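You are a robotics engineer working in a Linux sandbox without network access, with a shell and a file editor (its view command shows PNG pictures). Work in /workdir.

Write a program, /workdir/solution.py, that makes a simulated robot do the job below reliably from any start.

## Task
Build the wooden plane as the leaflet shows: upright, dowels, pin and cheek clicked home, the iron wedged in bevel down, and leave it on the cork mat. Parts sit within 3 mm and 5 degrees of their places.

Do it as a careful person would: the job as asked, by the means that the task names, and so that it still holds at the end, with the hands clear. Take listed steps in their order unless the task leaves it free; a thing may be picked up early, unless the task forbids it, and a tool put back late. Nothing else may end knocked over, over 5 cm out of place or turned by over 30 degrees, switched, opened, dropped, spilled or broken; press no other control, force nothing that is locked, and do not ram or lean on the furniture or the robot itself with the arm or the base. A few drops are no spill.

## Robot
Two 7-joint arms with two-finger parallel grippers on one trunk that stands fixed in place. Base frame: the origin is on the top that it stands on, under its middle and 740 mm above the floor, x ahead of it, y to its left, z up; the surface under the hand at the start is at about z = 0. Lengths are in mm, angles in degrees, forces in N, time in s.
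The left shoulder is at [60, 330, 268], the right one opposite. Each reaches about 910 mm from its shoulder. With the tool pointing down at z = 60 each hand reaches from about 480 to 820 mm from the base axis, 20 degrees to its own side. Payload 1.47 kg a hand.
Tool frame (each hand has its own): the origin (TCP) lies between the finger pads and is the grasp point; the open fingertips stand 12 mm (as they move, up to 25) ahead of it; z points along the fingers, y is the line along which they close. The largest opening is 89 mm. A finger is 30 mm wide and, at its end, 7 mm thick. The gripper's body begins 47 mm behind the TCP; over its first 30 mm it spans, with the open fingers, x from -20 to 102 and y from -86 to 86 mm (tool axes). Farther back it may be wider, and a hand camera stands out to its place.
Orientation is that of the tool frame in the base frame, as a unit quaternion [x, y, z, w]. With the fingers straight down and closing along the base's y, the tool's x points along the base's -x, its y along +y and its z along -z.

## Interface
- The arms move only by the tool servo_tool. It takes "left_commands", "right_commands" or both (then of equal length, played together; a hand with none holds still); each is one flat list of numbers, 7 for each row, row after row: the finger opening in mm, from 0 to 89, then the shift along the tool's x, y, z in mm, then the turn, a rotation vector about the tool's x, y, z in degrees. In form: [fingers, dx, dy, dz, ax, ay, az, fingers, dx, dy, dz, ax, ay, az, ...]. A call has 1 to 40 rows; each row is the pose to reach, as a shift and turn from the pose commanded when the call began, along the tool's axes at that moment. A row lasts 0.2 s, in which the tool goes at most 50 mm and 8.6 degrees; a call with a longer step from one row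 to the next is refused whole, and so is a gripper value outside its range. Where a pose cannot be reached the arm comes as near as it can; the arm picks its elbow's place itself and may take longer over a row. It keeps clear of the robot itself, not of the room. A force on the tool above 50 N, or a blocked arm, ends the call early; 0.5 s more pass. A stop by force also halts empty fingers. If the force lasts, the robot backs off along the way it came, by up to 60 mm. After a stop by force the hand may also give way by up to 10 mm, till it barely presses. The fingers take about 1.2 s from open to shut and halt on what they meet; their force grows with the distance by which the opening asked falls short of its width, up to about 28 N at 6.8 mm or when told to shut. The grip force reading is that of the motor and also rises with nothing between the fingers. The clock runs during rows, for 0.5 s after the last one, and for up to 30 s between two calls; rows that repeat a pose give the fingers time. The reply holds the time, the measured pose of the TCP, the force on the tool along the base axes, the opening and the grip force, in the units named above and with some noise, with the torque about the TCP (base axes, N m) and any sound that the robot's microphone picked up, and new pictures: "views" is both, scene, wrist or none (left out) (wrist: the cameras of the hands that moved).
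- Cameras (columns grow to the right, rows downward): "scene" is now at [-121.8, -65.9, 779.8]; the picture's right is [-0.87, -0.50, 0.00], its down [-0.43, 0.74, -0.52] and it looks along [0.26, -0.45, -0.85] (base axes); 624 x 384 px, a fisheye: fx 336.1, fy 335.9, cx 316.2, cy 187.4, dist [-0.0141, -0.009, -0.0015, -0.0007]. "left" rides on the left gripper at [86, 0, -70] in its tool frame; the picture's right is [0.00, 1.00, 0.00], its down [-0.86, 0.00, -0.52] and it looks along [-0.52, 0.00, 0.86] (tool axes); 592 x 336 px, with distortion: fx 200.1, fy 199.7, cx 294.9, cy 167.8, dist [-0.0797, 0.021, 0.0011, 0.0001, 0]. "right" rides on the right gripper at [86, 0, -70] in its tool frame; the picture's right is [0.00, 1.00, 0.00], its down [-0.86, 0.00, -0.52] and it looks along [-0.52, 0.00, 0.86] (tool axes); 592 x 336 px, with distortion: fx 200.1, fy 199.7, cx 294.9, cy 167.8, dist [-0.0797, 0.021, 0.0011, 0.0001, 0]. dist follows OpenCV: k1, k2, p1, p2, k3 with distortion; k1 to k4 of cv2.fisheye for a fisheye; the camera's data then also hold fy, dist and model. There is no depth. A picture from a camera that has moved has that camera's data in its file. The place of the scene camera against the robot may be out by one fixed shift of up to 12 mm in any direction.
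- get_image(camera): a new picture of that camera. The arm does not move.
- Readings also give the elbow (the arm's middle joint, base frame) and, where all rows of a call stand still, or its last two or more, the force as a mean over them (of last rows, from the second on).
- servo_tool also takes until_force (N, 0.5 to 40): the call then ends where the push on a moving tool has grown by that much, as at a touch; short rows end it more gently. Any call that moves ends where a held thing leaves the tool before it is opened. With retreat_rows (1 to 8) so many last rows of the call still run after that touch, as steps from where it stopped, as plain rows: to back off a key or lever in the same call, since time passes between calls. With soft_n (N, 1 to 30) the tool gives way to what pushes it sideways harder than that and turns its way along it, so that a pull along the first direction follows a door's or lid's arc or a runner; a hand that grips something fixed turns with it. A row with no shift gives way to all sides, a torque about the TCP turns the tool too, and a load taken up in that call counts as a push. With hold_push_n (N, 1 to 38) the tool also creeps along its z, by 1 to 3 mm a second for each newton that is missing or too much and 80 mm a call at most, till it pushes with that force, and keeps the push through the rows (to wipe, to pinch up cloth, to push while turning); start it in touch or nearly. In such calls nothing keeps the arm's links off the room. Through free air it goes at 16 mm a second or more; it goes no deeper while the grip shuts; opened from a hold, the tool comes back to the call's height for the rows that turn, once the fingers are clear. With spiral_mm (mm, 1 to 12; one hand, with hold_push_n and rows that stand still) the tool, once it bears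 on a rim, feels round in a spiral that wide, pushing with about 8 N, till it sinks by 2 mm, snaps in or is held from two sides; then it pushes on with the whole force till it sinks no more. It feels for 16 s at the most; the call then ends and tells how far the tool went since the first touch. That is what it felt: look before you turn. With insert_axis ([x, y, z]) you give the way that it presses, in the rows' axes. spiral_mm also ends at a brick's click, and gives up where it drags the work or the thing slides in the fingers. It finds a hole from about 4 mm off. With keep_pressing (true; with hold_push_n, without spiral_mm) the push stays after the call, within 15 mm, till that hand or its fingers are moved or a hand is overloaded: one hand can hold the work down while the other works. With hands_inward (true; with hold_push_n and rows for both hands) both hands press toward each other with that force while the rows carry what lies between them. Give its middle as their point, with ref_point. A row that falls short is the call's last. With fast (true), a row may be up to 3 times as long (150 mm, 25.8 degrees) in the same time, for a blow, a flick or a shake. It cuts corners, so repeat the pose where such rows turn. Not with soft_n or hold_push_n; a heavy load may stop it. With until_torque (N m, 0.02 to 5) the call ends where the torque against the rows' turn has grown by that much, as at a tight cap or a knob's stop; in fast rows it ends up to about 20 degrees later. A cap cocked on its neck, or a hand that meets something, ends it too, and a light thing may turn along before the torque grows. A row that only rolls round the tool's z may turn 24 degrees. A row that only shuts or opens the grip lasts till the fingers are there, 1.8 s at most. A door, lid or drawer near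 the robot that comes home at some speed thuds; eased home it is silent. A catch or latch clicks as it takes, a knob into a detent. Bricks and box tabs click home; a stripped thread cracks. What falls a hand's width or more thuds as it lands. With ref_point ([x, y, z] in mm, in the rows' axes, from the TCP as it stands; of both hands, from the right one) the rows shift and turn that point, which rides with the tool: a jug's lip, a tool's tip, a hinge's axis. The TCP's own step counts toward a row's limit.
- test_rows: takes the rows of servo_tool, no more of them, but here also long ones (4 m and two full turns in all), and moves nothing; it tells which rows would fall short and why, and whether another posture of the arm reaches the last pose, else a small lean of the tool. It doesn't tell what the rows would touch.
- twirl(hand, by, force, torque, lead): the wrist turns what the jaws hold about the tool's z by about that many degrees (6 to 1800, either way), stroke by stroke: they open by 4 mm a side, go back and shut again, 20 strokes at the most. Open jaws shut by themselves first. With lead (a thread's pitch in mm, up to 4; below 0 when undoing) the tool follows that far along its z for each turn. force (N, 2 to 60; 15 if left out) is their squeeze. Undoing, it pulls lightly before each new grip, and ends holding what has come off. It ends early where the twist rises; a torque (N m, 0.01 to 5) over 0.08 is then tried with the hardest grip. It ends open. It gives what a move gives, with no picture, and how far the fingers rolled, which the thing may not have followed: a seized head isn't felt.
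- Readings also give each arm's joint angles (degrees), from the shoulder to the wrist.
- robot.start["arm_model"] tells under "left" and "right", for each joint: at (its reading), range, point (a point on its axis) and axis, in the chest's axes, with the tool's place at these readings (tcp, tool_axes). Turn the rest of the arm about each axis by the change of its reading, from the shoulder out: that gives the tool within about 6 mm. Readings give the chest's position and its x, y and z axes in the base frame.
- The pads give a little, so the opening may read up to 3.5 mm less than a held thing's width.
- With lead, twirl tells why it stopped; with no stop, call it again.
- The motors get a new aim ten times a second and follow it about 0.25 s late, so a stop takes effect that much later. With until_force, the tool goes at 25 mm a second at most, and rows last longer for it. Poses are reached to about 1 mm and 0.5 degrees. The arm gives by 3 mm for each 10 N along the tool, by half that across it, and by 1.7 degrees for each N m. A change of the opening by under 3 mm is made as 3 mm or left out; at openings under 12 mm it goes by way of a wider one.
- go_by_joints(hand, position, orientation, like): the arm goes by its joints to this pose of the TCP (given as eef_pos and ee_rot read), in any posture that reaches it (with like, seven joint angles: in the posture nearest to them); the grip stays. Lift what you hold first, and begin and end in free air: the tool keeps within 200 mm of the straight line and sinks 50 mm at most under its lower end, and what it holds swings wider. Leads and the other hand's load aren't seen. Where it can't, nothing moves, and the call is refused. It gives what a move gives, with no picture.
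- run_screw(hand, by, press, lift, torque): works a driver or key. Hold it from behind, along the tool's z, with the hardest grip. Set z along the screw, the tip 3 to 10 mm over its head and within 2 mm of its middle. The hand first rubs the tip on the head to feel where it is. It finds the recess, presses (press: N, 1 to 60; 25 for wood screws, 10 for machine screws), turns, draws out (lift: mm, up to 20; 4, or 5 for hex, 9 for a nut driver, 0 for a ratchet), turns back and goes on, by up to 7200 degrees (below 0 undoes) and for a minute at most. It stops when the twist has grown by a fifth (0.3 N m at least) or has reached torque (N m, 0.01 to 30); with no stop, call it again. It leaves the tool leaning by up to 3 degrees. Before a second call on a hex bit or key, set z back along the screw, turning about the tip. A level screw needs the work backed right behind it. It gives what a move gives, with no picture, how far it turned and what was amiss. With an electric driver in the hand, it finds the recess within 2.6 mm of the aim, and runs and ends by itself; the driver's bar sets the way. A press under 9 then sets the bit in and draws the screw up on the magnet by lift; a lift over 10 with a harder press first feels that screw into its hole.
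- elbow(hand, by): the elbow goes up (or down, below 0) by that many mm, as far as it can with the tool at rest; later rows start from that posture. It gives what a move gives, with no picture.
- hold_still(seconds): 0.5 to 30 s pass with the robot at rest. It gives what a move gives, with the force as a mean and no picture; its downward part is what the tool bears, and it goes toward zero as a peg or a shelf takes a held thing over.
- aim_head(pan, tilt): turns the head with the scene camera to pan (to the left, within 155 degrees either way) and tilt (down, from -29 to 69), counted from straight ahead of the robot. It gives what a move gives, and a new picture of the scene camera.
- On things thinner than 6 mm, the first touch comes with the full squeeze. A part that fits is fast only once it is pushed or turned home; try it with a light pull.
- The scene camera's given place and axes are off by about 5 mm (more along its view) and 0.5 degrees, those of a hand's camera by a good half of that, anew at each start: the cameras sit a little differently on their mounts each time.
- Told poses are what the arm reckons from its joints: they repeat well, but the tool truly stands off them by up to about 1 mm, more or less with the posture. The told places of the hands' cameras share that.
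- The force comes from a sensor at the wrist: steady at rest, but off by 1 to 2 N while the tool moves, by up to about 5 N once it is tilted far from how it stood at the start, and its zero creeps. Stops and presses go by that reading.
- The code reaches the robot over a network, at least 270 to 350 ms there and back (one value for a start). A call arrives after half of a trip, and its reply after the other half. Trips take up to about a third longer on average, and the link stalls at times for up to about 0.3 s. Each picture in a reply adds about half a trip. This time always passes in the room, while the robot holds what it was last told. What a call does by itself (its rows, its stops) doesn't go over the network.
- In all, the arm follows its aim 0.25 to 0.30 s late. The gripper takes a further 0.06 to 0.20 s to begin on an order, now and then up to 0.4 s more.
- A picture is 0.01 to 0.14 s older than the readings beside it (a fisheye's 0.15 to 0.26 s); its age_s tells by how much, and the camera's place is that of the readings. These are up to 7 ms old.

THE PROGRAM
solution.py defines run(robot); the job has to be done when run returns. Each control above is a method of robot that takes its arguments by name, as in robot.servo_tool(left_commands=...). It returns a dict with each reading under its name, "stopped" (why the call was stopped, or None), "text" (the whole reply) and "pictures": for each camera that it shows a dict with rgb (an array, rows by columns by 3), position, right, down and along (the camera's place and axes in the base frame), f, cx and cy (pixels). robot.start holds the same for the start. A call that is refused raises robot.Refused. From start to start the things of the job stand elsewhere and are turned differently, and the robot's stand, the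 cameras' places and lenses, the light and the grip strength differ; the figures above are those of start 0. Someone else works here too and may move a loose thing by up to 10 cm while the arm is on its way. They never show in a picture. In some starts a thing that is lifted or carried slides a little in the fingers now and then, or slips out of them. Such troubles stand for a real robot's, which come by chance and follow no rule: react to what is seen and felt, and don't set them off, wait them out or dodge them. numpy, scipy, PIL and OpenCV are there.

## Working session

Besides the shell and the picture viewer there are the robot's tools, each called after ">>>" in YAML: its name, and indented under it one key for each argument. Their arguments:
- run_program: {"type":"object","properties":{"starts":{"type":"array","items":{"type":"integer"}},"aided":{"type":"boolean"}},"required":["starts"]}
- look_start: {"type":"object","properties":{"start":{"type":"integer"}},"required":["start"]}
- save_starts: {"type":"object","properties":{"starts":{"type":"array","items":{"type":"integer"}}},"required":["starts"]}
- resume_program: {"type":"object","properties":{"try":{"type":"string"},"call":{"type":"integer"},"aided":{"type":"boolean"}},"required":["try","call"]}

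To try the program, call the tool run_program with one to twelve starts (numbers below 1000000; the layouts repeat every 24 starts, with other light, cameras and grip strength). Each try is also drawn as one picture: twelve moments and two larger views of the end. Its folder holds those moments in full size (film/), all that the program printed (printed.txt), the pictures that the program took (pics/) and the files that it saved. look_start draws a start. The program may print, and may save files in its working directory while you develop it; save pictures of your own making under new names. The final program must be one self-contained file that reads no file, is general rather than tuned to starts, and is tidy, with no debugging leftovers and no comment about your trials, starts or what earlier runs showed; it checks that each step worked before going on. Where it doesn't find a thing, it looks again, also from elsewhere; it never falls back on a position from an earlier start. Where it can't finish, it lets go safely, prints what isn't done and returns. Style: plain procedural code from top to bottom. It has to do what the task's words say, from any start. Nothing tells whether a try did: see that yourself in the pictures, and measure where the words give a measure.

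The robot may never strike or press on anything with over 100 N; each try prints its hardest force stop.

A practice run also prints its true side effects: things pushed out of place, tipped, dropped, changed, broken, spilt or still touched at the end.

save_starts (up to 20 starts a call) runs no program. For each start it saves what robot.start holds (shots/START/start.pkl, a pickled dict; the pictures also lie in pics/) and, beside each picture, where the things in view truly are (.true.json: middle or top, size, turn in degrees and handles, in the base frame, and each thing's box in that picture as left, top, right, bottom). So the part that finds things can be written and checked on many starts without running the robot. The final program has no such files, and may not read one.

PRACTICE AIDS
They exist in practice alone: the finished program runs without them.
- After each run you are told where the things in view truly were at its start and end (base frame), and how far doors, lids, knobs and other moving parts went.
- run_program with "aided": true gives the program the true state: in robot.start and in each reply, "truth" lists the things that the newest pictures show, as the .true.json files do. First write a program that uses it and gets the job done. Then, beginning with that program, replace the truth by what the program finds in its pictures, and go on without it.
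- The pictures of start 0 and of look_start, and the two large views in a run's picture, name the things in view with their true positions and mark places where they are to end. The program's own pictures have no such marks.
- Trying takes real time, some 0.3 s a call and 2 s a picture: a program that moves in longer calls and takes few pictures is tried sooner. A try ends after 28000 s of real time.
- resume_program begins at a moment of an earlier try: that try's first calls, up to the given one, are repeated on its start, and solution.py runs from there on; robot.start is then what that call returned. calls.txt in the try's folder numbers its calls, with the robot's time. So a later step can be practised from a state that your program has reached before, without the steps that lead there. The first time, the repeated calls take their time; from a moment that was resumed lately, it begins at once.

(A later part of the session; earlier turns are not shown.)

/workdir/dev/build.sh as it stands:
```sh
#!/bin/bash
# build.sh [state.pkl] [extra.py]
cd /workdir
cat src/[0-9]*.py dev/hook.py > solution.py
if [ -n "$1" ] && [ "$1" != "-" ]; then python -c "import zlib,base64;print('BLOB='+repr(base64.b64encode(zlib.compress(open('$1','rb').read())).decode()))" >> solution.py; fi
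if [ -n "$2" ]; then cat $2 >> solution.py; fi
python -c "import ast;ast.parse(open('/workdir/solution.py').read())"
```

```bash
cd /workdir && sed -n 330,626p src/60_steps.py; cat dev/hook.py
```

```text
    if state["tries"] == 0 or state["tries"] % 2:
        block, grip = locate("block", [flat(SLOTS[number], 0, 8, yaw) @ hold for yaw in (0, 180)], height=75)
        if state["tries"] == 0 or hole_centre(look(), block @ shift(SLOTS[number], 0, 24), radius + 0.5) is None:
            return block @ grip
    locate("body", [shift(*HOLES[number], 3) @ hold], height=75)
    place = stand_rod(number)
    tools = [place @ turn(z=yaw) @ hold for yaw in range(0, 360, 30)]
    tool = hover_over(np.eye(4), untried(free_of(tops_of_things(), tools, 2 * radius + 16)), None, 75)
    if tool is None:
        raise Setback("the rod stands out of the hand's reach")
    state["tried"].append(tool)
    return tool


def fit_rod(number):
    """Takes a dowel or the pin from its slot in the block and clicks it into its hole in the cherry cheek."""
    lay_body()
    state["in block"].discard(number)
    name, corners = rod_solid(number)
    in_cheek, hold = shift(*HOLES[number], 3), shift(0, 0, ROD) @ down(0, -15 if number < 2 else 15)
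    tool = reach_rod(number, hold)
    grip = grasp(tool @ inverse(hold), hold, np.ptp(corners[:, 0]), corners)
    move(raised(tool, 78), 10)
    body, _ = locate("body", [in_cheek @ grip], height=75)
    beside = body @ shift(0, 10, 6) @ in_cheek @ grip
    move(raised(beside, 16), 15)
    if not feel(raised(beside, -14), 3, 2):
        raise Setback("the rod's end did not meet the cheek")
    log("   probe %.1f" % (state["tool"][2, 3] - beside[2, 3]))
    length = state["tool"][2, 3] - beside[2, 3]
    move(raised(state["aim"], 5), 5)
    miss = end_miss(look(), raised(state["tool"] @ inverse(grip), -length)[:3, 3])
    log("   end miss", miss); watch()
    seat = shift(*(length * UP - miss)) @ body @ in_cheek @ grip
    move(raised(seat, 11), 5)
    state["heard"] = ""
    seat = feed(seat, UP, 6, PECKS)
    for force in (24, 32):
        if "snap" not in state["heard"]:
            feel(raised(seat, -force * 0.42), force - max(state["force"][2], 0), 1)
    if "snap" not in state["heard"]:
        raise Setback("no click was heard")
    state["built"].append((name, apply(in_cheek, corners)))
    release(raised(seat, 75))


def lower_wood(name, grips):
    """Slides a block or the walnut cheek down over the rods; the cheek is pressed till it clicks."""
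    lay_body()
    part = WOOD[name]
    mouth = 58 - part["seat"]
    _, grip = locate(name, grips, raised(state["at"]["body"], part["seat"]))
    body, _ = locate("body", [raised(grip, part["seat"])])
    source, grip = locate(name, grips, raised(body, part["seat"]))
    grip = grasp(source, grip, 52, wood_solid(name)[1])
    state["sites"].setdefault(name, source)
    state["survey"] = [masked(picture, apply(source, wood_solid(name)[1])) for picture in state["survey"]]
    move(raised(source @ grip, 80), 15)
    seat = raised(body, part["seat"]) @ grip
    if not travel(raised(seat, mouth + 18), seat):
        raise Setback("the arm did not get over the body")
    look(); watch()
    state["heard"] = ""
    seat = feed(seat, UP, mouth, PECKS)
    held, state["held"] = state["held"], None
    if name == "walnut":
        feel(raised(seat, -14), 30, 1)
    else:
        feel(raised(seat, -4), 8)
    log("   seat %.1f" % (state["tool"][2, 3] - seat[2, 3]))
    if "snap" not in state["heard"] and state["tool"][2, 3] - seat[2, 3] > mouth - 3 and state["width"] > 48:
        state["held"] = held
        raise Setback("it did not come down on its seat")
    release(raised(seat, 100))
    _, alike = share(look(), name, apply(body, inner_points(part["outline"], part["seat"] + part["thick"])))
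    log("   CHECK", name, "%.2f" % alike); watch()
    if alike < 0.5 and "snap" not in state["heard"]:
        raise Setback("it is not seen on the body")


def fit_wood(name, places):
    """Puts a block or the walnut cheek on the body, unless it has slipped onto its seat."""
    grips = edge_grips(places, 1.5 if name == "walnut" else 20)
    if name in state["sites"]:
        grips = retrieve(name, raised(state["at"]["body"], WOOD[name]["seat"]), grips, 52)
    if grips:
        lower_wood(name, grips)
    state["built"].append(wood_solid(name, WOOD[name]["seat"]))


def press_walnut():
    """Presses on the walnut cheek if it has not clicked yet."""
    for x in (0, -45, 55):
        if "snap" not in state["heard"]:
            body = state["at"]["body"]
            prod(apply(body, [x, 22, 58]), -UP, body @ down(180, 0), 35, 16)
    if "snap" not in state["heard"]:
        raise Setback("no click was heard")


def roll_over():
    """Rolls the body over the edge of its sole with the shut fingertips, which stroke up its top as they push."""
    def pushing(angle, gap):
        _, y, z = apply(turn(x=angle), [0, 52, 49])
        return pinch(3, y + gap, z - 8, 180, -25, 0)

    locate("body", [pushing(0, -26)], height=85)
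    lay_body(slack=6)
    body, _ = locate("body", [pushing(0, -26)], height=85)
    set_fingers(0)
    move(raised(body @ pushing(0, 18), 35))
    if feel(body @ pushing(0, 18), 6):
        raise Setback("the fingers met something on their way down")
    stroke = [body @ pushing(angle, np.interp(angle, (0, 30), (16, 8))) for angle in np.linspace(0, 55, 19)]
    follow(stroke, until_force=10)
    move(raised(state["aim"], 60))
    set_fingers(89)
    upright = spot(look(), "upright", body @ shift(0, -33, 0))
    if upright is None:
        raise Setback("the body did not roll onto its sole")
    state["at"]["upright"] = upright


def set_upright():
    grips = [shift(x, 0, 42) @ down(180, -35) for x in (-20, -35, -50, -65)]
    grips += [shift(x, 0, 42) @ down(yaw, lean) for x, yaw, lean in ((-75, 180, -50), (65, 0, -35), (75, 0, -50))]
    bring("upright", grips, 58, state["at"]["mat"] @ flat(86, 0, MAT_TOP, -90), prism(rectangle(95, 29), 0, 52))


def on_bed(name, bed):
    """The pose of a blade whose thick end is seen on the bed, or None."""
    picture, (thick_end, thin_end) = look(), (BLADES[name][side * BLADES[name][:, 0] > 0] for side in (-1, 1))
    butt = [(name, np.vstack([thick_end, 0.65 * thick_end + 0.35 * thin_end]))]
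    seen, fitting = best_fit(fit_outline([picture], butt, bed @ shift(x, 0, 0)) for x in (0, -10, -20, -30))
    log("   CHECK", name, (inverse(bed) @ seen)[:3, 3], "%.2f" % fitting); watch()
    return seen if fitting > 0.5 and abs((inverse(bed) @ seen)[1, 3]) < 5 and apart(bed, seen)[1] < 8 else None


def leave_on_bed(name, bed):
    """Lets go of a blade in the throat and gives its pose there."""
    release(raised(state["tool"] @ shift(0, 0, -30), 40))
    seen = on_bed(name, bed)
    if seen is None:
        raise Setback("it is not seen in the body")
    return seen


def feed_blade(name, grips, bed):
    """Takes a blade from its rest and feeds it down the bed into the throat; gives the bed as felt, and the grip."""
    mouth, near, lift = (71.5, -18, 1.2) if name == "iron" else (54, -6.7, 0.5)
    source, grip = locate(name, grips, bed, 80)
    if name == "iron" and source[2, 3] < REST_TOP - 1:
        grip = raised(grip, 4)
    grip = grasp(source, grip, 38, BLADES[name])
    state["sites"].setdefault(name, source)
    move(raised(source @ grip, 10), 4)
    move(raised(source @ grip, 105), 15)
    back, across = -bed[:3, 0], bed[:3, 1]
    seat = bed @ shift(0, 0, 1.8) @ grip
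    if not travel(raised(shift(*back * (mouth + 8)) @ seat, 45), seat):
        raise Setback("the arm did not get over the body")
    move(shift(*back * (mouth + 8)) @ seat, 10)
    look(); watch()
    place = feed(seat, back, mouth - 3, [across * 1.2 * side for side in (0, 1, -1, 2, -2, 3, -3)], early=4.5)
    bed = shift(*(place[:3, 3] - seat[:3, 3])) @ bed
    state["held"], state["clear height"] = None, 102.0
    feel(bed @ shift(near, 0, lift) @ grip, 8, 2)
    if name == "iron":
        feel(bed @ shift(0, 0, -0.5) @ grip, 5, 1)
    return bed, grip


def lay_in_throat(name, grips):
    """Lays a blade in the throat, unless it has slipped in; gives its place, the grip and its pose as seen."""
    bed = locate("upright", [shift(-20, 0, 42) @ down(180, -35)], height=90)[0] @ IN_BODY[name]
    if name in state["sites"]:
        grip = hover_over(bed, grips, None, 80)
        if grip is None:
            raise Setback("the arm did not get over the body")
        seen = on_bed(name, bed)
        if seen is not None:
            return bed, grip, seen
        grips = retrieve(name, bed, grips, 38)
        if not grips:
            hover_over(bed, [grip], None, 80)
            return bed, grip, bed
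    bed, grip = feed_blade(name, grips, bed)
    return bed, grip, leave_on_bed(name, bed)


def grasp_in_throat(name, pose, grip):
    """Grips a blade that the body bears, so that it is never carried off from there."""
    grip = grasp(pose, grip, 38, BLADES[name])
    state["held"], state["clear height"] = None, 102.0
    return grip


def fit_iron():
    """Slides the iron down the bed, bevel down, till its edge stands on the mat."""
    grips = [pinch(-45, 0, -3.5, 180, -15, 38), pinch(-53, 0, -3, 0, 0, 38), pinch(-53, 0, -5, 0, -15, 38)]
    bed, grip, seen = lay_in_throat("iron", grips)
    for _ in range(3):
        if (inverse(bed) @ seen)[0, 3] > -4:
            state["built"].append(("iron", apply(inverse(STAND) @ IN_BODY["iron"], BLADES["iron"])))
            return
        feel(bed @ shift(0, 0, -0.5) @ grasp_in_throat("iron", seen, grip), 5, 1)
        seen = leave_on_bed("iron", bed)
    raise Setback("it does not go down to the sole")


def tint_ends(picture, name, pose):
    """How far along a pose's x, from its y axis, the named thing's tint ends."""
    near, far = (project(picture, apply(pose, [(x, y, 0) for y in range(-10, 11, 2)])) for x in (0, 1))
    scale = np.linalg.norm(far - near, axis=1)
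    offsets = edges_near(picture, likeness(picture, name), near, (far - near) / scale[:, None], 14)[0]
    return float(np.median(offsets / scale))


def wedge_depth(bed, seen):
    """The wedge's place, as the pin shows it, and how far past that place its butt is seen."""
    picture, pin = look(), bed @ inverse(IN_BODY["wedge"]) @ shift(HOLES[4, 0], 0, HOLES[4, 1])
    x, _, z = apply(inverse(pin), picture["told"][:3, 3])
    slid = tint_ends(picture, "pin", pin @ shift(5 * np.hypot(x, z) / z, 0, 0))
    bed = shift(*pin[:3, 0] * slid) @ bed
    depth = (inverse(bed) @ seen)[0, 3]
    depth -= tint_ends(picture, "wedge", bed @ flat(depth - 44, 0, 0, 180))
    log("   DEPTH %.1f slid %.1f" % (depth, slid)); watch()
    return bed, depth


def drive_wedge(bed, depth, goal, grip):
    """Grips the wedge where it rests in the throat, and takes it from this depth to the goal.

    A loose iron slides forward on the mat and off the foot of the bed. So the wedge that lies on it is
    rocked up against the pin, till its tip has levered the iron back, and comes down flat as it goes in.
    """
    def tilted(along, pivot, rate):
        return bed @ shift(along + pivot, 0, 0) @ turn(y=rate * np.clip(3 - along, 0, 8)) @ shift(-pivot, 0, 0)

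    grip = grasp_in_throat("wedge", tilted(depth, -10, -0.3), grip)
    rocked = [raised(tilted(along, 45, 0.45), -1) @ grip for along in np.linspace(depth, goal, 10)]
    follow(between(state["aim"], rocked[0], 1.5, 1.5) + rocked + [bed @ shift(goal, 0, 0) @ grip], 2, until_force=12)
    log("   drive %.1f sunk 0 F 0" % goal)
    look(); watch()


def fit_wedge():
    """Sets the wedge between the iron and the pin, as deep as the leaflet shows it."""
    grips = [pinch(-30, 0, 1, yaw, lean, 38) for yaw, lean in ((180, -15), (0, 0), (0, -15), (0, 10))]
    bed, grip, seen = lay_in_throat("wedge", grips)
    bed, depth = wedge_depth(bed, seen)
    goal = 0.6
    for _ in range(4):
        drive_wedge(bed, depth, goal, grip)
        bed, depth = wedge_depth(bed, leave_on_bed("wedge", bed))
        if abs(depth) < 0.9:
            return
        goal = np.clip(goal - 0.7 * depth, -1.2, 2)
    raise Setback("it does not stay in its place")


def raise_hands():
    """Brings both hands up and clear of the leaflet, and the left one out of the way."""
    over = shift(state["left"][0, 3] - 40, state["left"][1, 3], 380) @ down()
    poses = between(state["left"], over, 40) + between(over, shift(330, 220, 420) @ down(), 40)
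    if take_in(state["robot"].servo_tool(left_commands=rows_for(poses, state["left"], 89.0)))["stopped"]:
        raise Setback("the left hand was stopped")
    x, y, z = state["tool"][:3, 3]
    move(shift(min(x, 370), y, max(z, 360 if x > 300 else 300)) @ down())


def look_around():
    find_surroundings()
    calibrate()
    find_surroundings()
    survey((80, 45, -45, -85))


STEPS = [
    ("raise the hands", raise_hands),
    ("look around", look_around),
    ("lay out the cherry cheek", lay_body, "cherry"),
    ("click in the first dowel", fit_rod, 0),
    ("click in the second dowel", fit_rod, 1),
    ("click in the third dowel", fit_rod, 2),
    ("click in the fourth dowel", fit_rod, 3),
    ("click in the pin", fit_rod, 4),
    ("fit the heel block", fit_wood, "heel", [(-50, yaw, lean) for yaw in (0, 180) for lean in (10, -10, 25, -25)]),
    ("fit the toe block", fit_wood, "toe", [(62, yaw, lean) for yaw in (0, 180) for lean in (10, -10, 25, -25)]),
    ("put on the walnut cheek", fit_wood, "walnut",
     [(-10, 180, -15), (-30, 180, -15), (-30, 180, -5), (0, 180, 0), (15, 180, 15), (30, 180, 10), (10, 180, 25)]),
    ("click the walnut cheek home", press_walnut),
    ("roll the body upright", roll_over),
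    ("set the body square on the mat", set_upright),
    ("put in the iron", fit_iron),
    ("wedge the iron in", fit_wedge),
]


# ---- development only
import pickle as _pk, os as _os, builtins as _bi
np.set_printoptions(precision=2,suppress=True,linewidth=200)
def log(*a):
    with open('log.txt','a') as f: _bi.print(*a,file=f)
_look=look
def look():
    import sys
    p=_look()
    state['n']=state.get('n',0)+1
    q={k:v for k,v in p.items() if k not in('tint','clear')}; q['blue']=state['blue']; q['rgb']=p['rgb'].astype(np.uint8); q['mount']=state['mount'].copy(); q['truth']=state.get('truth')
    f=sys._getframe(1); q['tag']=f.f_code.co_name+'<'+f.f_back.f_code.co_name
    q['known']={k:v for k,v in state.get('at',{}).items()}; q['held']=state['held']; q['in block']=set(state['in block']); q['step']=state.get('step'); q['built']=list(state.get('built',[]))
    _pk.dump(q,open('p%03d.pkl'%state['n'],'wb'))
    p['n']=state['n']
    log('   look',state['n'],q['tag'])
    return p
class _Spy:
    def __init__(s,r,k=0): s._r=r; s.start=r.start; s.Refused=r.Refused; s.k=k
    def __getattr__(s,name):
        fn=getattr(s._r,name)
        def call(**kw):
            import sys
            f=sys._getframe(1); names=[]
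            while f and len(names)<5 and f.f_code.co_name!='run':
                if f.f_code.co_name not in('follow','glide','<genexpr>','<listcomp>'): names.append(f.f_code.co_name)
                f=f.f_back
            s.k+=1
            try: r=fn(**kw)
            except Exception as e:
                log(s.k,name,'REFUSED',e); raise
            if r.get('truth'): state['truth']=r['truth']
            if 'right_eef_pos' in r:
                extra={k:v for k,v in r.items() if not k.startswith(('left','right','chest','head','stopped')) and k not in('text','time','stopped','truth','pictures')}
                st=(r['stopped'] or '').replace('(right hand)','')
                st='TOUCH' if 'as much as was asked' in st else st[:200]
                log(s.k,'<'.join(names[:3]),{k:round(float(v)) if isinstance(v,float) else v for k,v in kw.items() if k not in('right_commands','left_commands','position','orientation','like','hand')} or '','t%.0f'%r['time'],r['right_eef_pos'],'F',r['right_wrist_force'],'w',r['right_width'],'q',' '.join('%d'%v for v in r['right_joint angles']),st,extra or '')
            elif name=='test_rows' and 'fall short' in r['text']: log(s.k,'test',r['text'][:300].replace('\n',' '))
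            return r
        return call
def dump(tag):
    d={k:v for k,v in state.items() if k not in('robot','reply','truth')}; d['k']=state['robot'].k
    d['survey']=[{**p,'rgb':p['rgb'].astype(np.uint8),'tint':None,'clear':None} for p in d.get('survey',[])]
    _pk.dump(d,open('state_%s.pkl'%tag,'wb')); log('== dump',tag,'after call',state['robot'].k)
def restore(robot,blob):
    import base64,zlib
    state.update(_pk.loads(zlib.decompress(base64.b64decode(blob)))); state['robot']=_Spy(robot,state['k'])
    state['survey']=[develop({**p,'rgb':p['rgb'].astype(np.float32)}) for p in state['survey']]
    state.setdefault('sites',{})
    aim=state['aim']; take_in(robot.start); state['aim']=aim
_NAMES={'cherry':'cherry plane cheek','body':'cherry plane cheek','upright':'cherry plane cheek','heel':'heel block','toe':'toe block','walnut':'walnut plane cheek','block':'dowel block','iron':'thick plane iron','wedge':'plane wedge'}
def truth_of(name,pose):
    for t in state.get('truth') or []:
        if t['name']==_NAMES[name]:
            m=np.array([0,24.5,0]) if name=='upright' else middle_of(shape_of(name)[1])
            return 'ERR %s %.1f'%((apply(pose,m)-t['centre'])[:2],wrap(yaw_of(pose)-t['yaw']))
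    return ''
def watch():
    out=[]
    for t in state.get('truth') or []:
        if 'centre' in t and t['name'] in list(_NAMES.values())+['plane dowel','brass cross pin'] and np.linalg.norm(np.array(t['centre'])-state['tool'][:3,3])<75:
            out.append('%s %s rel %s yaw %d tilt %d z %s'%(t['name'],t['centre'],np.array(t['centre'])-state['tool'][:3,3],t['yaw'],t['tilt'],t['foot_top_z']))
    log('   WATCH',' | '.join(out))
def watch_all():
    log('   ALL',' | '.join('%s %s yaw %d tilt %d z %s'%(t['name'],t['centre'],t['yaw'],t['tilt'],t['foot_top_z']) for t in state.get('truth') or [] if 'centre' in t and t['name'] in list(_NAMES.values())+['plane dowel','brass cross pin'] and np.linalg.norm(np.array(t['centre'])[:2]-state['tool'][:2,3])<130))
def run(robot):
    import traceback
    first=-1
    if 'BLOB' in globals(): restore(robot,BLOB); first=state['step']+1
    else: note_start(_Spy(robot))
    try:
        for k in range(first,min(len(STEPS)-1,globals().get('LAST',99)+1)):
            state['step']=k; state['tried']=[]; title,action,*args=STEPS[k+1]; log('==== STEP',k,title)
            t0=globals().get('FIRST_TRY',0) if k==first else 0
            for state['tries'] in range(t0,t0+globals().get('TRIES',8)):
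                try:
                    if state['tries']: clear_hand()
                    action(*args); break
                except (Setback,robot.Refused) as e:
                    log('==== SETBACK',e); look(); watch_all(); dump('set%02d_%d'%(k,state['tries']))
            else: raise Setback('gave up')
            if k>=0: dump('%02d'%k)
        log('==== DONE'); withdraw(); look()
    except Exception:
        log('==== FAILED',traceback.format_exc()); look()
```

```bash
cd /workdir && cat runs/084_start299/printed.txt | head -40; ls runs/084_start299/pics | grep right.png | tr '\n' ' '; cat dev/off.py
```

```text
Could not put in the iron: the part slipped out of the fingers.
Could not put in the iron: the iron was not found within reach.
Could not put in the iron: the iron was not found within reach.
Could not put in the iron: the iron was not found within reach.
Could not put in the iron: the iron was not found within reach.
Could not put in the iron: the iron was not found within reach.
Could not put in the iron: the iron was not found within reach.
Could not put in the iron: the iron was not found within reach.
Could not put in the iron: the iron was not found within reach.
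Could not put in the iron: the iron was not found within reach.
Could not put in the iron: the iron was not found within reach.
Could not put in the iron: the iron was not found within reach.
Not done: put in the iron; wedge the iron in.
000_right.png 005_right.png 007_right.png 010_right.png 012_right.png 015_right.png 017_right.png 020_right.png 023_right.png 025_right.png 028_right.png 030_right.png 037_right.png 055_right.png 060_right.png 070_right.png 075_right.png 089_right.png 099_right.png 1001_right.png 1005_right.png 1011_right.png 1013_right.png 1015_right.png 1017_right.png 1022_right.png 1029_right.png 1033_right.png 1037_right.png 103_right.png 1040_right.png 1042_right.png 1044_right.png 1049_right.png 1051_right.png 1053_right.png 1055_right.png 1058_right.png 1060_right.png 1065_right.png 1072_right.png 1077_right.png 1079_right.png 1081_right.png 1083_right.png 1085_right.png 1090_right.png 1097_right.png 1101_right.png 1105_right.png 1108_right.png 1110_right.png 1113_right.png 1118_right.png 1120_right.png 1122_right.png 1124_right.png 1126_right.png 1128_right.png 1133_right.png 1140_right.png 1145_right.png 1147_right.png 1149_right.png 1151_right.png 1153_right.png 1158_right.png 122_right.png 132_right.png 136_right.png 150_right.png 159_right.png 163_right.png 177_right.png 186_right.png 190_right.png 204_right.png 208_right.png 214_right.png 229_right.png 242_right.png 246_right.png 252_right.png 268_right.png 273_right.png 278_right.png 283_right.png 300_right.png 305_right.png 309_right.png 316_right.png 321_right.png 337_right.png 341_right.png 346_right.png 360_right.png 364_right.png 368_right.png 372_right.png 374_right.png 376_right.png 399_right.png 403_right.png 405_right.png 407_right.png 412_right.png 414_right.png 416_right.png 418_right.png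 421_right.png 423_right.png 428_right.png 435_right.png 441_right.png 443_right.png 445_right.png 448_right.png 450_right.png 455_right.png 462_right.png 467_right.png 471_right.png 474_right.png 476_right.png 478_right.png 484_right.png 486_right.png 488_right.png 490_right.png 492_right.png 494_right.png 499_right.png 507_right.png 512_right.png 514_right.png 516_right.png 518_right.png 520_right.png 525_right.png 533_right.png 537_right.png 541_right.png 544_right.png 546_right.png 548_right.png 553_right.png 556_right.png 558_right.png 560_right.png 562_right.png 564_right.png 569_right.png 584_right.png 586_right.png 589_right.png 591_right.png 593_right.png 598_right.png 605_right.png 609_right.png 613_right.png 617_right.png 619_right.png 621_right.png 626_right.png 628_right.png 630_right.png 632_right.png 634_right.png 636_right.png 641_right.png 649_right.png 654_right.png 656_right.png 658_right.png 660_right.png 662_right.png 667_right.png 674_right.png 679_right.png 683_right.png 686_right.png 688_right.png 690_right.png 695_right.png 697_right.png 699_right.png 701_right.png 703_right.png 705_right.png 711_right.png 726_right.png 728_right.png 730_right.png 732_right.png 734_right.png 739_right.png 746_right.png 751_right.png 755_right.png 758_right.png 760_right.png 762_right.png 767_right.png 770_right.png 772_right.png 774_right.png 776_right.png 778_right.png 783_right.png 799_right.png 801_right.png 803_right.png 805_right.png 808_right.png 813_right.png 821_right.png 825_right.png 829_right.png 833_right.png 835_right.png 837_right.png 842_right.png 844_right.png 846_right.png 848_right.png 850_right.png 852_right.png 857_right.png 869_right.png 871_right.png 874_right.png 876_right.png 878_right.png 883_right.png 890_right.png 894_right.png 898_right.png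 901_right.png 903_right.png 905_right.png 910_right.png 912_right.png 915_right.png 917_right.png 919_right.png 921_right.png 926_right.png 933_right.png 938_right.png 940_right.png 942_right.png 944_right.png 946_right.png 951_right.png 958_right.png 963_right.png 967_right.png 970_right.png 972_right.png 974_right.png 979_right.png 981_right.png 983_right.png 985_right.png 987_right.png 989_right.png 994_right.png import glob,pickle,sys,numpy as np,cv2
for f in sorted(glob.glob('/workdir/src/[0-8]*.py')): exec(compile(open(f).read(),f,'exec'))
np.set_printoptions(precision=2,suppress=True,linewidth=170)
state['model']=pickle.load(open('/workdir/shots/0/start.pkl','rb'))['arm_model']['right']; state['chest']=np.array([0,0,268.]); state['mount']=np.zeros(6)
def loadp(run,n,mount=True):
    p=pickle.load(open(f'{run}/p{n:03d}.pkl','rb')); p['rgb']=p['rgb'].astype(np.float32)
    if mount:
        state['mount']=p['mount'][:6]
        if p.get('blue') is not None: state['blue']=p['blue']
    if mount and 'held' in p: state.update(sites={},held=p['held'],built=p['built'],at=dict(p['known']),**{'in block':p['in block']})
    return develop(p)
def truth(start):
    import json
    T={}
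    for c in ('scene','right','left'):
        for t in json.load(open(f'/workdir/shots/{start%24}/pics/000_{c}.true.json'))['things']: T[t['name']]=t
    return T
def bgr(p,gain=1.3,s=1):
    im=np.clip(p['rgb'][...,::-1]*gain,0,255).astype(np.uint8).copy()
    return cv2.resize(im,None,fx=s,fy=s,interpolation=cv2.INTER_CUBIC) if s!=1 else im
def dots(im,uv,s=1,c=(0,255,0),r=1):
    for u,v in np.reshape(uv,(-1,2)):
        if abs(u)<2000 and abs(v)<2000: cv2.circle(im,(int(round(((u+.5)*s-.5)*16)),int(round(((v+.5)*s-.5)*16))),int(r*16),c,-1,cv2.LINE_AA,4)
def tile(ims,cols,f='/tmp/m.png'):
    h=max(i.shape[0] for i in ims);w=max(i.shape[1] for i in ims)
    M=np.zeros((-(-len(ims)//cols)*h,cols*w,3),np.uint8)
    for k,i in enumerate(ims): M[(k//cols)*h:(k//cols)*h+i.shape[0],(k%cols)*w:(k%cols)*w+i.shape[1]]=i
    cv2.imwrite(f,M)
def hand_points(width):
    h=width/2
    pts=[(x,s*y,z) for s in(-1,1) for x,y,z in ((18,h+8,22),(-18,h+8,22),(20,h+42,-47),(-20,h+42,-47),(20,h+42,-77),(-20,h+42,-77),(102,25,-47),(105,25,-100),(38,55,-50),(-38,55,-50),(38,55,-130),(-38,55,-130))]
    pts+=[(46*np.cos(a),46*np.sin(a),z) for a in np.radians(np.arange(0,360,30)) for z in(-150,-220,-295)]
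    return np.array(pts)
def leaf_clear(t,P):
    L=inverse(flat(t['centre'][0],t['centre'][1],0,t['yaw'])); q=apply(L,P)
    face=(np.abs(q[:,1])-96.5+0.364*q[:,2])*0.94; end=np.abs(q[:,0])-210
    return np.min(np.where((face>0)&(end>0),np.hypot(face,end),np.maximum(face,end)))
def tp(t,c=(0,0)): return flat(t['centre'][0],t['centre'][1],0,t['yaw'])@shift(-c[0],-c[1],0)
def log(*a): print(*a)
state.update(at={},held=None,opening=89,**{'clear height':72,'in block':set()})
def loadf(run,n,width=89):
    import json
    j=json.load(open(f'{run}/pics/{n:03d}_right.json')); rgb=cv2.imread(f'{run}/pics/{n:03d}_right.png')[...,::-1].astype(np.float32)
    told=shift(*j['position']); told[:3,:3]=np.array([j['right'],j['down'],j['along']]).T
    c=shift(*CAMERA); c[:3,:3]=np.array([[0,1,0],[-0.857,0,-0.515],[-0.515,0,0.857]]).T
    return develop({'rgb':np.ascontiguousarray(rgb),'told':told,'tool':told@inverse(c),'lens':np.array([j['f'],j['fy'],j['cx'],j['cy']]),'dist':np.array(j['dist'],float),'width':width})
def calibf(run,ns):
    S=[]
    for n in ns:
        p=loadf(run,n); f=find_wood(p,'cherry',np.array([165,-330.]),220,MAT_TOP,2.5)
        if f: ch=f[0]; S+=[(p,h,project(p,q)) for h,q in f[1]]
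    print(fit_mount(S,ch),state['mount'])
```

```bash
cd /workdir && sed -n 1,226p src/50_find.py
```

```text
# ---------------------------------------------------------------- finding things

STAND = shift(0, 29, 0) @ turn(x=90)
BED = shift(20, 0, 0) @ turn(y=45)
IN_BODY = {"iron": BED @ shift(-58, 0, 0), "wedge": BED @ shift(-58, 0, 4)}
MAT = prism(rectangle(128, 123), 0, MAT_TOP)
HALF_REST = [prism(rectangle(45, 35), -16, -12)] + [prism(rectangle(5, 35), -12, 0) + [x, 0, 0] for x in (-26, 26)]
BLADES = {
    "iron": np.array([(x, y, z) for y in (-19, 19) for x, z in ((-62, 0), (-62, 4), (55, 0), (62, 4))], float),
    "wedge": np.array([(x, y, z) for y in (-19, 19) for x, z in ((-45, 0), (-45, 19), (45, 0), (45, 2))], float),
}


def wood_solid(name, foot=0.0):
    return name, prism(WOOD[name]["outline"], foot, foot + WOOD[name]["thick"])


def shape_of(name):
    """A thing's solids, and the outline that it shows from above with that outline's height."""
    if name in WOOD:
        return [wood_solid(name)], WOOD[name]["outline"], WOOD[name]["thick"]
    if name == "block":
        return [(name, prism(rectangle(82, 22), 0, 24))], rectangle(82, 22), 24
    if name in BLADES:
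        return [(name, BLADES[name])], rectangle(BLADES[name][:, 0].max(), 19), BLADES[name][:, 2].mean() * 2
    if name == "upright":
        return [(tint, apply(STAND, corners)) for tint, corners in state["built"]], rectangle(95, 29), 40
    top = max(corners[:, 2].max() for tint, corners in state["built"] if tint in WOOD)
    return state["built"], WOOD["cherry"]["outline"], (9 + top) / 2


def laid(name, pose):
    """A pose brought to the height of what the thing lies on there: the blades' rest, the mat or the table."""
    middle = apply(inverse(state["at"]["mat"]) @ pose, middle_of(shape_of(name)[1]))
    foot = REST_TOP if pose[2, 3] > REST_TOP - 1 else MAT_TOP if np.abs(middle[:2]).max() < 125 else 0.0
    return raised(pose, foot - pose[2, 3])


def stamp_darkness(picture, pose):
    """How dark a line lies across the iron near its end at -x, where the butt bears the maker's name on top."""
    lines = sample(picture["rgb"], project(picture, plane_grid(pose @ shift(-51.5, 0, 4), 7, 13, 0.5))).mean((0, 2))
    return float(np.max(np.minimum(lines[:-16], lines[16:]) - lines[8:-8]) / (np.median(lines) + 1))


def on_holes(picture, pose, holes):
    """A pose shifted so that its empty holes, as points in its frame, lie on those that are seen."""
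    places = [pose @ shift(*hole) for hole in holes]
    misses = [seen - place[:3, 3] for place in places if (seen := hole_centre(picture, place, 4.5)) is not None]
    log("   hole misses", np.array(misses)[:, :2].ravel() if misses else None)
    return shift(*np.median(misses, 0)) @ pose if misses else pose


def spot(picture, name, guess):
    """The exact pose of a thing that lies near a guess, or None."""
    solids, outline, top = shape_of(name)
    near = apply(guess, middle_of(outline))
    if state["held"]:
        picture = masked(picture, apply(picture["tool"], state["held"]["corners"]))
    if name in WOOD:
        found = find_wood(picture, name, near, 130, guess[2, 3])
        return found and found[0]
    starts = [guess] + [laid(name, raised(pose, foot)) for foot in ((REST_TOP, 0) if name in BLADES else [guess[2, 3]])
                        for _, pose in places_for(picture, name, outline, foot + top, near, 120)]
    shapes = [solids]
    # Edges in shade lose their tint, so that only the top face shows.
    if name == "block":
        shapes.append([(name, prism(outline, top - 0.5, top))])
    if name == "body" and "heel" in dict(solids):
        shapes = [[("cherry", prism(outline, 8.5, 9))] + solids[1:]]
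    pose, fitting = best_fit(fit_outline([picture], shape, start) for shape in shapes for start in starts)
    log("   spot", name, pose[:3, 3], "%.2f share %.2f" % (yaw_of(pose), fitting))
    if fitting < {"iron": 0.6, "wedge": 0.6, "upright": 0.27}.get(name, 0.35):
        return None
    other_way = pose @ turn(z=180)
    if name == "iron":
        pose = max((pose, fit_outline([picture], solids, other_way)[0]), key=lambda way: stamp_darkness(picture, way))
        return pose if stamp_darkness(picture, pose) > 0.025 else None
    if name == "block":
        empty = [(slot, 0, 24) for number, slot in enumerate(SLOTS) if number not in state["in block"]]
        return on_holes(picture, other_way if apart(pose, guess)[1] > 90 else pose, empty)
    if name == "body":
        return on_holes(picture, pose, [(*hole, 9) for hole in HOLES[len(solids) - 1:]])
    return pose


def survey(bearings):
    """Takes pictures of the table from points round the arm's column."""
    state["survey"] = []
    for bearing in bearings:
        travel(polar(bearing, 250 if abs(bearing) > 30 else 210, 240, 0, -10))
        state["survey"].append(look())


def guesses_for(name):
    """The likeliest places of a thing in the survey's pictures."""
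    _, outline, top = shape_of(name)
    places, guesses, foot = [], [], REST_TOP if name in BLADES else MAT_TOP / 2
    for picture in state["survey"]:
        places += places_for(picture, name, outline, foot + top, picture["tool"][:2, 3], 220)
    for _, pose in sorted(places, key=lambda place: -place[0]):
        middle = apply(pose, [middle_of(outline)])
        is_new = all(np.linalg.norm(middle - apply(other, middle_of(outline))) > 40 for other in guesses)
        if is_new and room_at(middle)[0] > 15 and np.linalg.norm(middle[0, :2] - COLUMN) < 480:
            guesses.append(laid(name, raised(pose, foot)))
    return guesses[:3]


def places_of(name):
    """Where a thing was last seen, or else its likeliest places."""
    return [state["at"][name]] if name in state["at"] else guesses_for(name)


def behind_mast(tool, height):
    """Whether the mast hides the place of a grip from the camera that hovers over it."""
    low, high = MAST[0]
    around = np.c_[tool[:2, 3] + ring(30, 8), np.full(8, tool[2, 3])]
    return hidden(around, apply(raised(tool, height), CAMERA), np.array(list(itertools.product(*zip(low, high))))).any()


def hover_over(pose, grips, target, height):
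    """Brings the hand over the easiest grip that the arm reaches, and gives that grip, or None."""
    places = [pose] if target is None else [pose, target]
    costs = grip_costs(grips, places, 68) if len(grips) != 1 else np.zeros(1)
    costs = costs + [30 * behind_mast(pose @ grip, height) for grip in grips]
    log("   costs", np.array(costs))
    for rank in np.argsort(costs)[:16]:
        grip, hover = grips[rank], raised(pose @ grips[rank], height)
        if (costs[rank] < 150 and room_at(apply(hover, hand_corners(state["opening"]))).min() > 3
                and all(reach_of(place @ grip) != "not at all" for place in places) and travel(hover, pose @ grip)):
            return grip
    return None


def search(name, grips, target, height):
    """Looks for a thing and hovers over it; gives its pose and a grip that also suits the target, or None."""
    state["opening"] = state["opening"] if state["held"] else 89
    guesses = places_of(name)
    for bearings in ((80, 45, 0, -45, -85), (-100, -65, -25, 25, 65), None):
        for guess in guesses:
            for _ in range(4):
                grip = hover_over(guess, grips, target, height)
                pose = None if grip is None else spot(look(), name, guess)
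                if pose is None:
                    break
                log("   found", name, pose[:3, 3], "%.2f" % yaw_of(pose), truth_of(name, pose))
                distance, angle = apart(pose, guess)
                guess = state["at"][name] = laid(name, pose)
                if distance < 12 and angle < 8 and abs(guess[2, 3] - pose[2, 3]) < 0.1:
                    return pose, grip
        if bearings:
            survey(bearings)
            guesses = guesses_for(name)
    return None


def drag(name):
    """Draws a wooden part that cannot be gripped where it lies toward easy reach, under the shut fingertips."""
    points = inner_points(WOOD[name]["outline"], WOOD[name]["thick"], 16)
    found = search(name, [pinch(*point, yaw, lean, 0) for point in points[[len(points) // 2, 0, -1]]
                          for lean in (0, -25, 25) for yaw in range(0, 360, 45)], None, 90)
    if found:
        tool = found[0] @ found[1]
        x, y = tool[:2, 3] - COLUMN
        bearing = np.clip(np.degrees(np.arctan2(y, x)), -90, 65)
        pull = (polar(bearing, 180 + 0.9 * abs(bearing), tool[2, 3]) - tool)[:3, 3]
        pull *= min(1.0, 70 / np.linalg.norm(pull))
        set_fingers(0)
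        move(raised(tool, 15))
        if feel(raised(tool, -8), 6, 1):
            follow([state["aim"]] * 8 + between(state["aim"], shift(*pull) @ state["aim"], 4), hold_push_n=7)
        move(raised(state["tool"], 90))
        state["at"][name] = shift(*pull) @ found[0]
    return bool(found)


def locate(name, grips, target=None, height=100.0):
    """Finds a thing, hovers over it, and gives its pose and a grip that also suits the target."""
    found = search(name, grips, target, height)
    if found is None and name in WOOD and drag(name):
        found = search(name, grips, target, height)
    if found is None:
        raise Setback(f"the {name} was not found within reach")
    return found


def find_surroundings():
    """Finds the leaflet's foot and the mat."""
    board = [(x, y + back, z) for x in (-LEAFLET_HALF, LEAFLET_HALF) for back in (0, 2)
             for y, z in ((0, 0), (LEAFLET_DEPTH, LEAFLET_HEIGHT))]
    for bearing in (0, 20, -20):
        travel(polar(bearing, 205, 270, 0, -15))
        picture = look()
        feet = places_for(picture, "leaflet", rectangle(LEAFLET_HALF, 5), 0, COLUMN + [320, 0], 180, 1)
        mats = places_for(picture, "cork", rectangle(125, 125), MAT_TOP, COLUMN + [105, 0], 120, 1)
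        if feet and mats:
            foot, mat = feet[0][1], mats[0][1]
            foot = foot @ turn(z=0 if foot[0, 1] > 0 else 180) @ shift(0, -5, 0)
            state["at"]["leaflet"] = fit_outline([picture], [("leaflet", np.array(board))], foot)[0]
            mat = mat @ turn(z=-90 * round(yaw_of(mat) / 90))
            state["at"]["mat"] = fit_outline([picture], [("cork", MAT)], mat)[0]
            return
    raise Setback("the leaflet and the mat were not found")


def calibrate():
    """Finds how the camera sits on its mount, from views of the cherry cheek's holes from five sides."""
    for _ in range(3):
        sightings, views, cheek = [], 0, None
        for x, y, z, yaw, lean in ((205, 0, 230, 180, 0), (200, -20, 110, -90, 0), (200, 70, 200, -90, 25),
                                   (200, -70, 200, 90, 25), (200, 20, 110, 90, 0)):
            travel(shift(COLUMN[0] + x, COLUMN[1] + y, z) @ down(yaw, lean))
            picture = look()
            found = find_wood(picture, "cherry", state["at"]["mat"][:2, 3], 220, MAT_TOP, 2.5)
            if found:
                cheek, views = found[0], views + 1
                sightings += [(picture, hole, project(picture, point)) for hole, point in found[1]]
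        if views >= 3:
            miss = fit_mount(sightings, cheek)
            log("   mount", views, miss, state["mount"])
            if miss < 0.45:
                state["at"]["cherry"] = cheek
                return
            state["mount"] = np.zeros(6)
    raise Setback("the cherry cheek was not seen well enough to check the camera on it")
```

```bash
cd /workdir && python dev/unres.py 084_start299 399 13 "
state['at']['upright']=spot(P(341),'upright',state['at']['mat']@flat(86,0,MAT_TOP,-90))
g=guesses_for('iron'); print([(x[:3,3].round(),round(yaw_of(x))) for x in g])
state['at']['iron']=state['sites']['iron']=spot(P(346),'iron',g[0])
" && cp /tmp/blob.py /tmp/x4.py && echo 'LAST=13; FIRST_TRY=1' >> /tmp/x4.py && dev/build.sh - /tmp/x4.py; ls -la solution.py
```

```text
0.1766061669677744 [-0.94  1.26  3.95  0.08  0.17 -0.02]
[(array([ 260., -550.,   16.]), -84), (array([-116.,   65.,   16.]), -4)]
resume 084_start299 call 353 709.3 {'leaflet': (array([ 380., -288.,    0.]), -98), 'mat': (array([ 166., -331.,    0.]), 0), 'block': (array([ 302., -112.,    0.]), -92), 'body': (array([ 234., -331.,    4.]), -90), 'upright': (array([ 250., -333.,    4.]), -89), 'iron': (array([ 261., -551.,   16.]), -87)}
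-rw-r--r-- 1 agent agent 2196545 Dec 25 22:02 solution.py
```

>>> resume_program:
  try: "084_start299"
  call: 353
  aided: true

```text
start 299: the program ran to its end; ended at 804 s after 44 calls; force stops 0; side effects: none; picture: runs/087_start299/film.png
truly, at the start (base frame, mm): cork mat top [165.0, -330.0, 4.0], turned -90.0 degrees; cherry plane cheek middle [186.0, -331.0, 9.0], turned -88.0 degrees; heel block middle [166.0, -93.0, 20.0], turned -108.0 degrees; toe block middle [74.0, -80.0, 20.0], turned -77.0 degrees; thick plane iron middle [261.0, -550.0, 18.0], turned -87.0 degrees; plane wedge middle [191.0, -554.0, 21.0], turned -87.0 degrees; plane dowel middle [305.0, -45.0, 36.0], turned -94.0 degrees; plane dowel middle [303.0, -79.0, 36.0], turned -94.0 degrees; plane dowel middle [298.0, -147.0, 36.0], turned -94.0 degrees; plane dowel middle [296.0, -181.0, 36.0], turned -94.0 degrees; brass cross pin middle [301.0, -113.0, 36.0], turned -94.0 degrees; walnut plane cheek middle [57.0, -589.0, 5.0], turned -71.0 degrees; ribbed rest middle [226.0, -552.0, 8.0], turned -87.0 degrees; dowel block middle [301.0, -113.0, 12.0], turned -94.0 degrees; wooden plane leaflet middle [475.0, -302.0, 133.0], turned -98.0 degrees; raised panel middle [225.0, 108.0, 9.0], turned -90.0 degrees
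truly, at the end (base frame, mm): cork mat top [165.0, -330.0, 4.0], turned -90.0 degrees; cherry plane cheek middle [277.0, -333.0, 30.0], turned -90.0 degrees; heel block middle [252.0, -296.0, 30.0], turned -90.0 degrees; toe block middle [252.0, -395.0, 30.0], turned -90.0 degrees; thick plane iron middle [253.0, -315.0, 45.0], turned -90.0 degrees; plane wedge middle [191.0, -554.0, 21.0], turned -87.0 degrees; brass cross pin middle [250.0, -340.0, 39.0], turned -90.0 degrees; walnut plane cheek middle [227.0, -334.0, 30.0], turned -90.0 degrees; wooden plane leaflet middle [475.0, -302.0, 133.0], turned -98.0 degrees; dowel block middle [302.0, -113.0, 12.0], turned -95.0 degrees; ribbed rest middle [226.0, -552.0, 8.0], turned -87.0 degrees; panelled door leaflet middle [479.0, 420.0, 133.0], turned -90.0 degrees; raised panel middle [225.0, 200.0, 9.0], turned -90.0 degrees; raised panel middle [225.0, 108.0, 9.0], turned -90.0 degrees
```

```bash
cd /workdir && cut -c1-220 runs/087_start299/log.txt | head -100
```

```text
==== STEP 13 put in the iron
354 release<clear_hand  t714 [246.0, -228.3, 189.5] F [1.0, -1.6, 0.3] w 88.9 q 41 -100 -68 173 -33 76 -55  
355 set_fingers<release<clear_hand  t715 [246.0, -228.3, 189.5] F [1.0, -1.7, 0.2] w 88.9 q 41 -100 -68 173 -33 76 -55  
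356 release<clear_hand  t717 [246.1, -228.4, 200.2] F [1.1, -1.8, 0.4] w 88.9 q 42 -101 -65 172 -31 77 -53  
   costs [0.]
357 test right hand would fall short: row 1 (row 1: joint 2, 4 at its end (1 is at the shoulder); short by 157.0 mm and 161.0 degrees; another posture of the arm reaches the last pose)
358 travel<hover_over<search  t726 [251.2, -313.3, 136.0] F [0.3, 0.9, 0.3] w 88.9 q 2 -45 38 168 -5 67 119  
   look 1 search<locate
   spot upright [ 250.66 -333.31    4.  ] -89.84 share 0.52
   found upright [ 250.66 -333.31    4.  ] -89.84 ERR [-0.84 -0.24] 0.2
   costs [1.79 0.74 3.85]
361 test right hand would fall short: row 1 (row 1: joint 2, 4 at its end (1 is at the shoulder); short by 34.0 mm and 135.0 degrees; another posture of the arm reaches the last pose)
362 travel<hover_over<lay_in_throat  t737 [251.0, -289.3, 177.2] F [1.1, -1.8, 0.8] w 88.9 q 31 -92 -70 167 -29 80 -71  
   look 2 on_bed<lay_in_throat
   CHECK iron [-0. -0. -0.] 0.00
   WATCH 
   costs [1.7  0.7  1.06]
366 travel<hover_over<seen_at  t742 [258.7, -498.0, 137.6] F [1.0, -0.2, 0.3] w 88.9 q 28 -79 -61 158 -60 89 -83  
   look 3 seen_at<retrieve
   spot iron [ 258.03 -556.78   16.  ] -86.04 share 0.96
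   costs [3.48 1.15 4.31]
371 travel<hover_over<search  t746 [258.8, -497.9, 117.0] F [0.9, -0.2, 0.3] w 88.9 q 28 -79 -65 160 -63 87 -83  
   look 4 search<locate
   spot iron [ 257.85 -555.67   16.  ] 93.97 share 0.99
   found iron [ 257.95 -557.22   16.  ] -86.04 ERR [-0.05 -1.22] -0.0
374 move<grasp<feed_blade  t748 [255.8, -504.8, 92.5] F [0.8, -0.3, 0.4] w 54.0 q 27 -79 -71 161 -69 85 -84  
375 feel<grasp<feed_blade {'until_force': 8} t753 [256.0, -504.7, 38.3] F [1.0, 0.3, 3.7] w 54.0 q 28 -77 -84 163 -81 79 -82  
376 set_fingers<grasp<feed_blade  t755 [255.9, -504.9, 40.3] F [-1.2, 0.2, 9.4] w 38.2 q 28 -77 -84 163 -81 79 -82  
377 move<feed_blade<lay_in_throat  t757 [255.9, -505.5, 50.8] F [0.9, -0.1, -1.1] w 38.2 q 27 -77 -81 163 -78 80 -83  
378 move<feed_blade<lay_in_throat  t760 [255.5, -505.1, 146.5] F [1.0, 0.1, -1.2] w 38.2 q 28 -79 -60 157 -58 91 -85  
379 travel<feed_blade<lay_in_throat  t764 [251.2, -237.7, 202.5] F [0.9, -1.8, -1.0] w 38.2 q 39 -92 -62 171 -24 74 -62  
381 move<feed_blade<lay_in_throat  t766 [250.8, -237.5, 157.7] F [0.9, -1.6, -1.1] w 38.2 q 34 -88 -73 175 -32 69 -68  
   look 5 feed_blade<lay_in_throat
   WATCH thick plane iron [251.0, -258.0, 106.0] rel [  0.2 -20.5 -51.7] yaw -89 tilt 45 z [60.0, 151.0]
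383 feel<feed<feed_blade {'until_force': 5} t768 [250.8, -242.2, 153.1] F [1.1, -1.6, -0.7] w 38.2 q 33 -88 -74 174 -33 70 -69  
384 move<feed<feed_blade  t769 [250.8, -242.2, 153.2] F [1.1, -1.6, -0.8] w 38.2 q 33 -88 -74 174 -33 70 -69  
385 feel<feed<feed_blade {'until_force': 5} t773 [250.7, -248.5, 146.5] F [1.1, -1.5, -0.7] w 38.2 q 32 -87 -76 174 -34 70 -71  
   feed [0. 0. 0.] depth 4.0
386 feel<feed_blade<lay_in_throat {'until_force': 8} t779 [251.2, -280.8, 113.3] F [1.1, -1.4, -0.8] w 38.2 q 29 -83 -85 172 -40 71 -79  
387 feel<feed_blade<lay_in_throat {'until_force': 5} t784 [251.6, -292.6, 99.2] F [0.9, -1.6, -0.5] w 38.2 q 28 -81 -88 170 -42 70 -82  
388 release<leave_on_bed<lay_in_throat  t785 [252.6, -292.9, 100.1] F [-0.1, -1.4, -0.6] w 38.2 q 29 -81 -88 170 -42 70 -81  
389 set_fingers<release<leave_on_bed  t787 [252.6, -293.0, 100.0] F [1.0, -1.6, 0.4] w 54.4 q 28 -81 -89 170 -42 70 -82  
390 release<leave_on_bed<lay_in_throat  t789 [252.4, -313.7, 161.2] F [1.2, -1.5, 0.6] w 54.4 q 28 -87 -74 165 -30 80 -78  
   look 6 on_bed<leave_on_bed
   CHECK iron [0.21 1.42 0.  ] 0.75
   WATCH 
== dump 13 after call 391
==== DONE
392 release<clear_hand<withdraw  t792 [252.6, -314.5, 162.1] F [1.2, -1.6, 0.3] w 54.4 q 28 -87 -74 165 -30 80 -78  
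393 set_fingers<release<clear_hand  t794 [252.6, -314.5, 162.1] F [1.1, -1.5, 0.4] w 70.6 q 28 -87 -74 165 -30 80 -78  
394 release<clear_hand<withdraw  t795 [252.8, -314.1, 172.4] F [1.1, -1.7, 0.2] w 70.6 q 29 -88 -71 164 -28 81 -77  
395 set_fingers<withdraw  t797 [252.9, -314.1, 172.4] F [1.1, -1.8, 0.3] w 88.6 q 29 -88 -71 164 -28 81 -77  
396 travel<withdraw  t803 [270.6, -330.0, 220.8] F [1.0, -0.5, 0.3] w 88.6 q 6 -70 -4 167 -5 72 5  
   look 7 run<<module>
```

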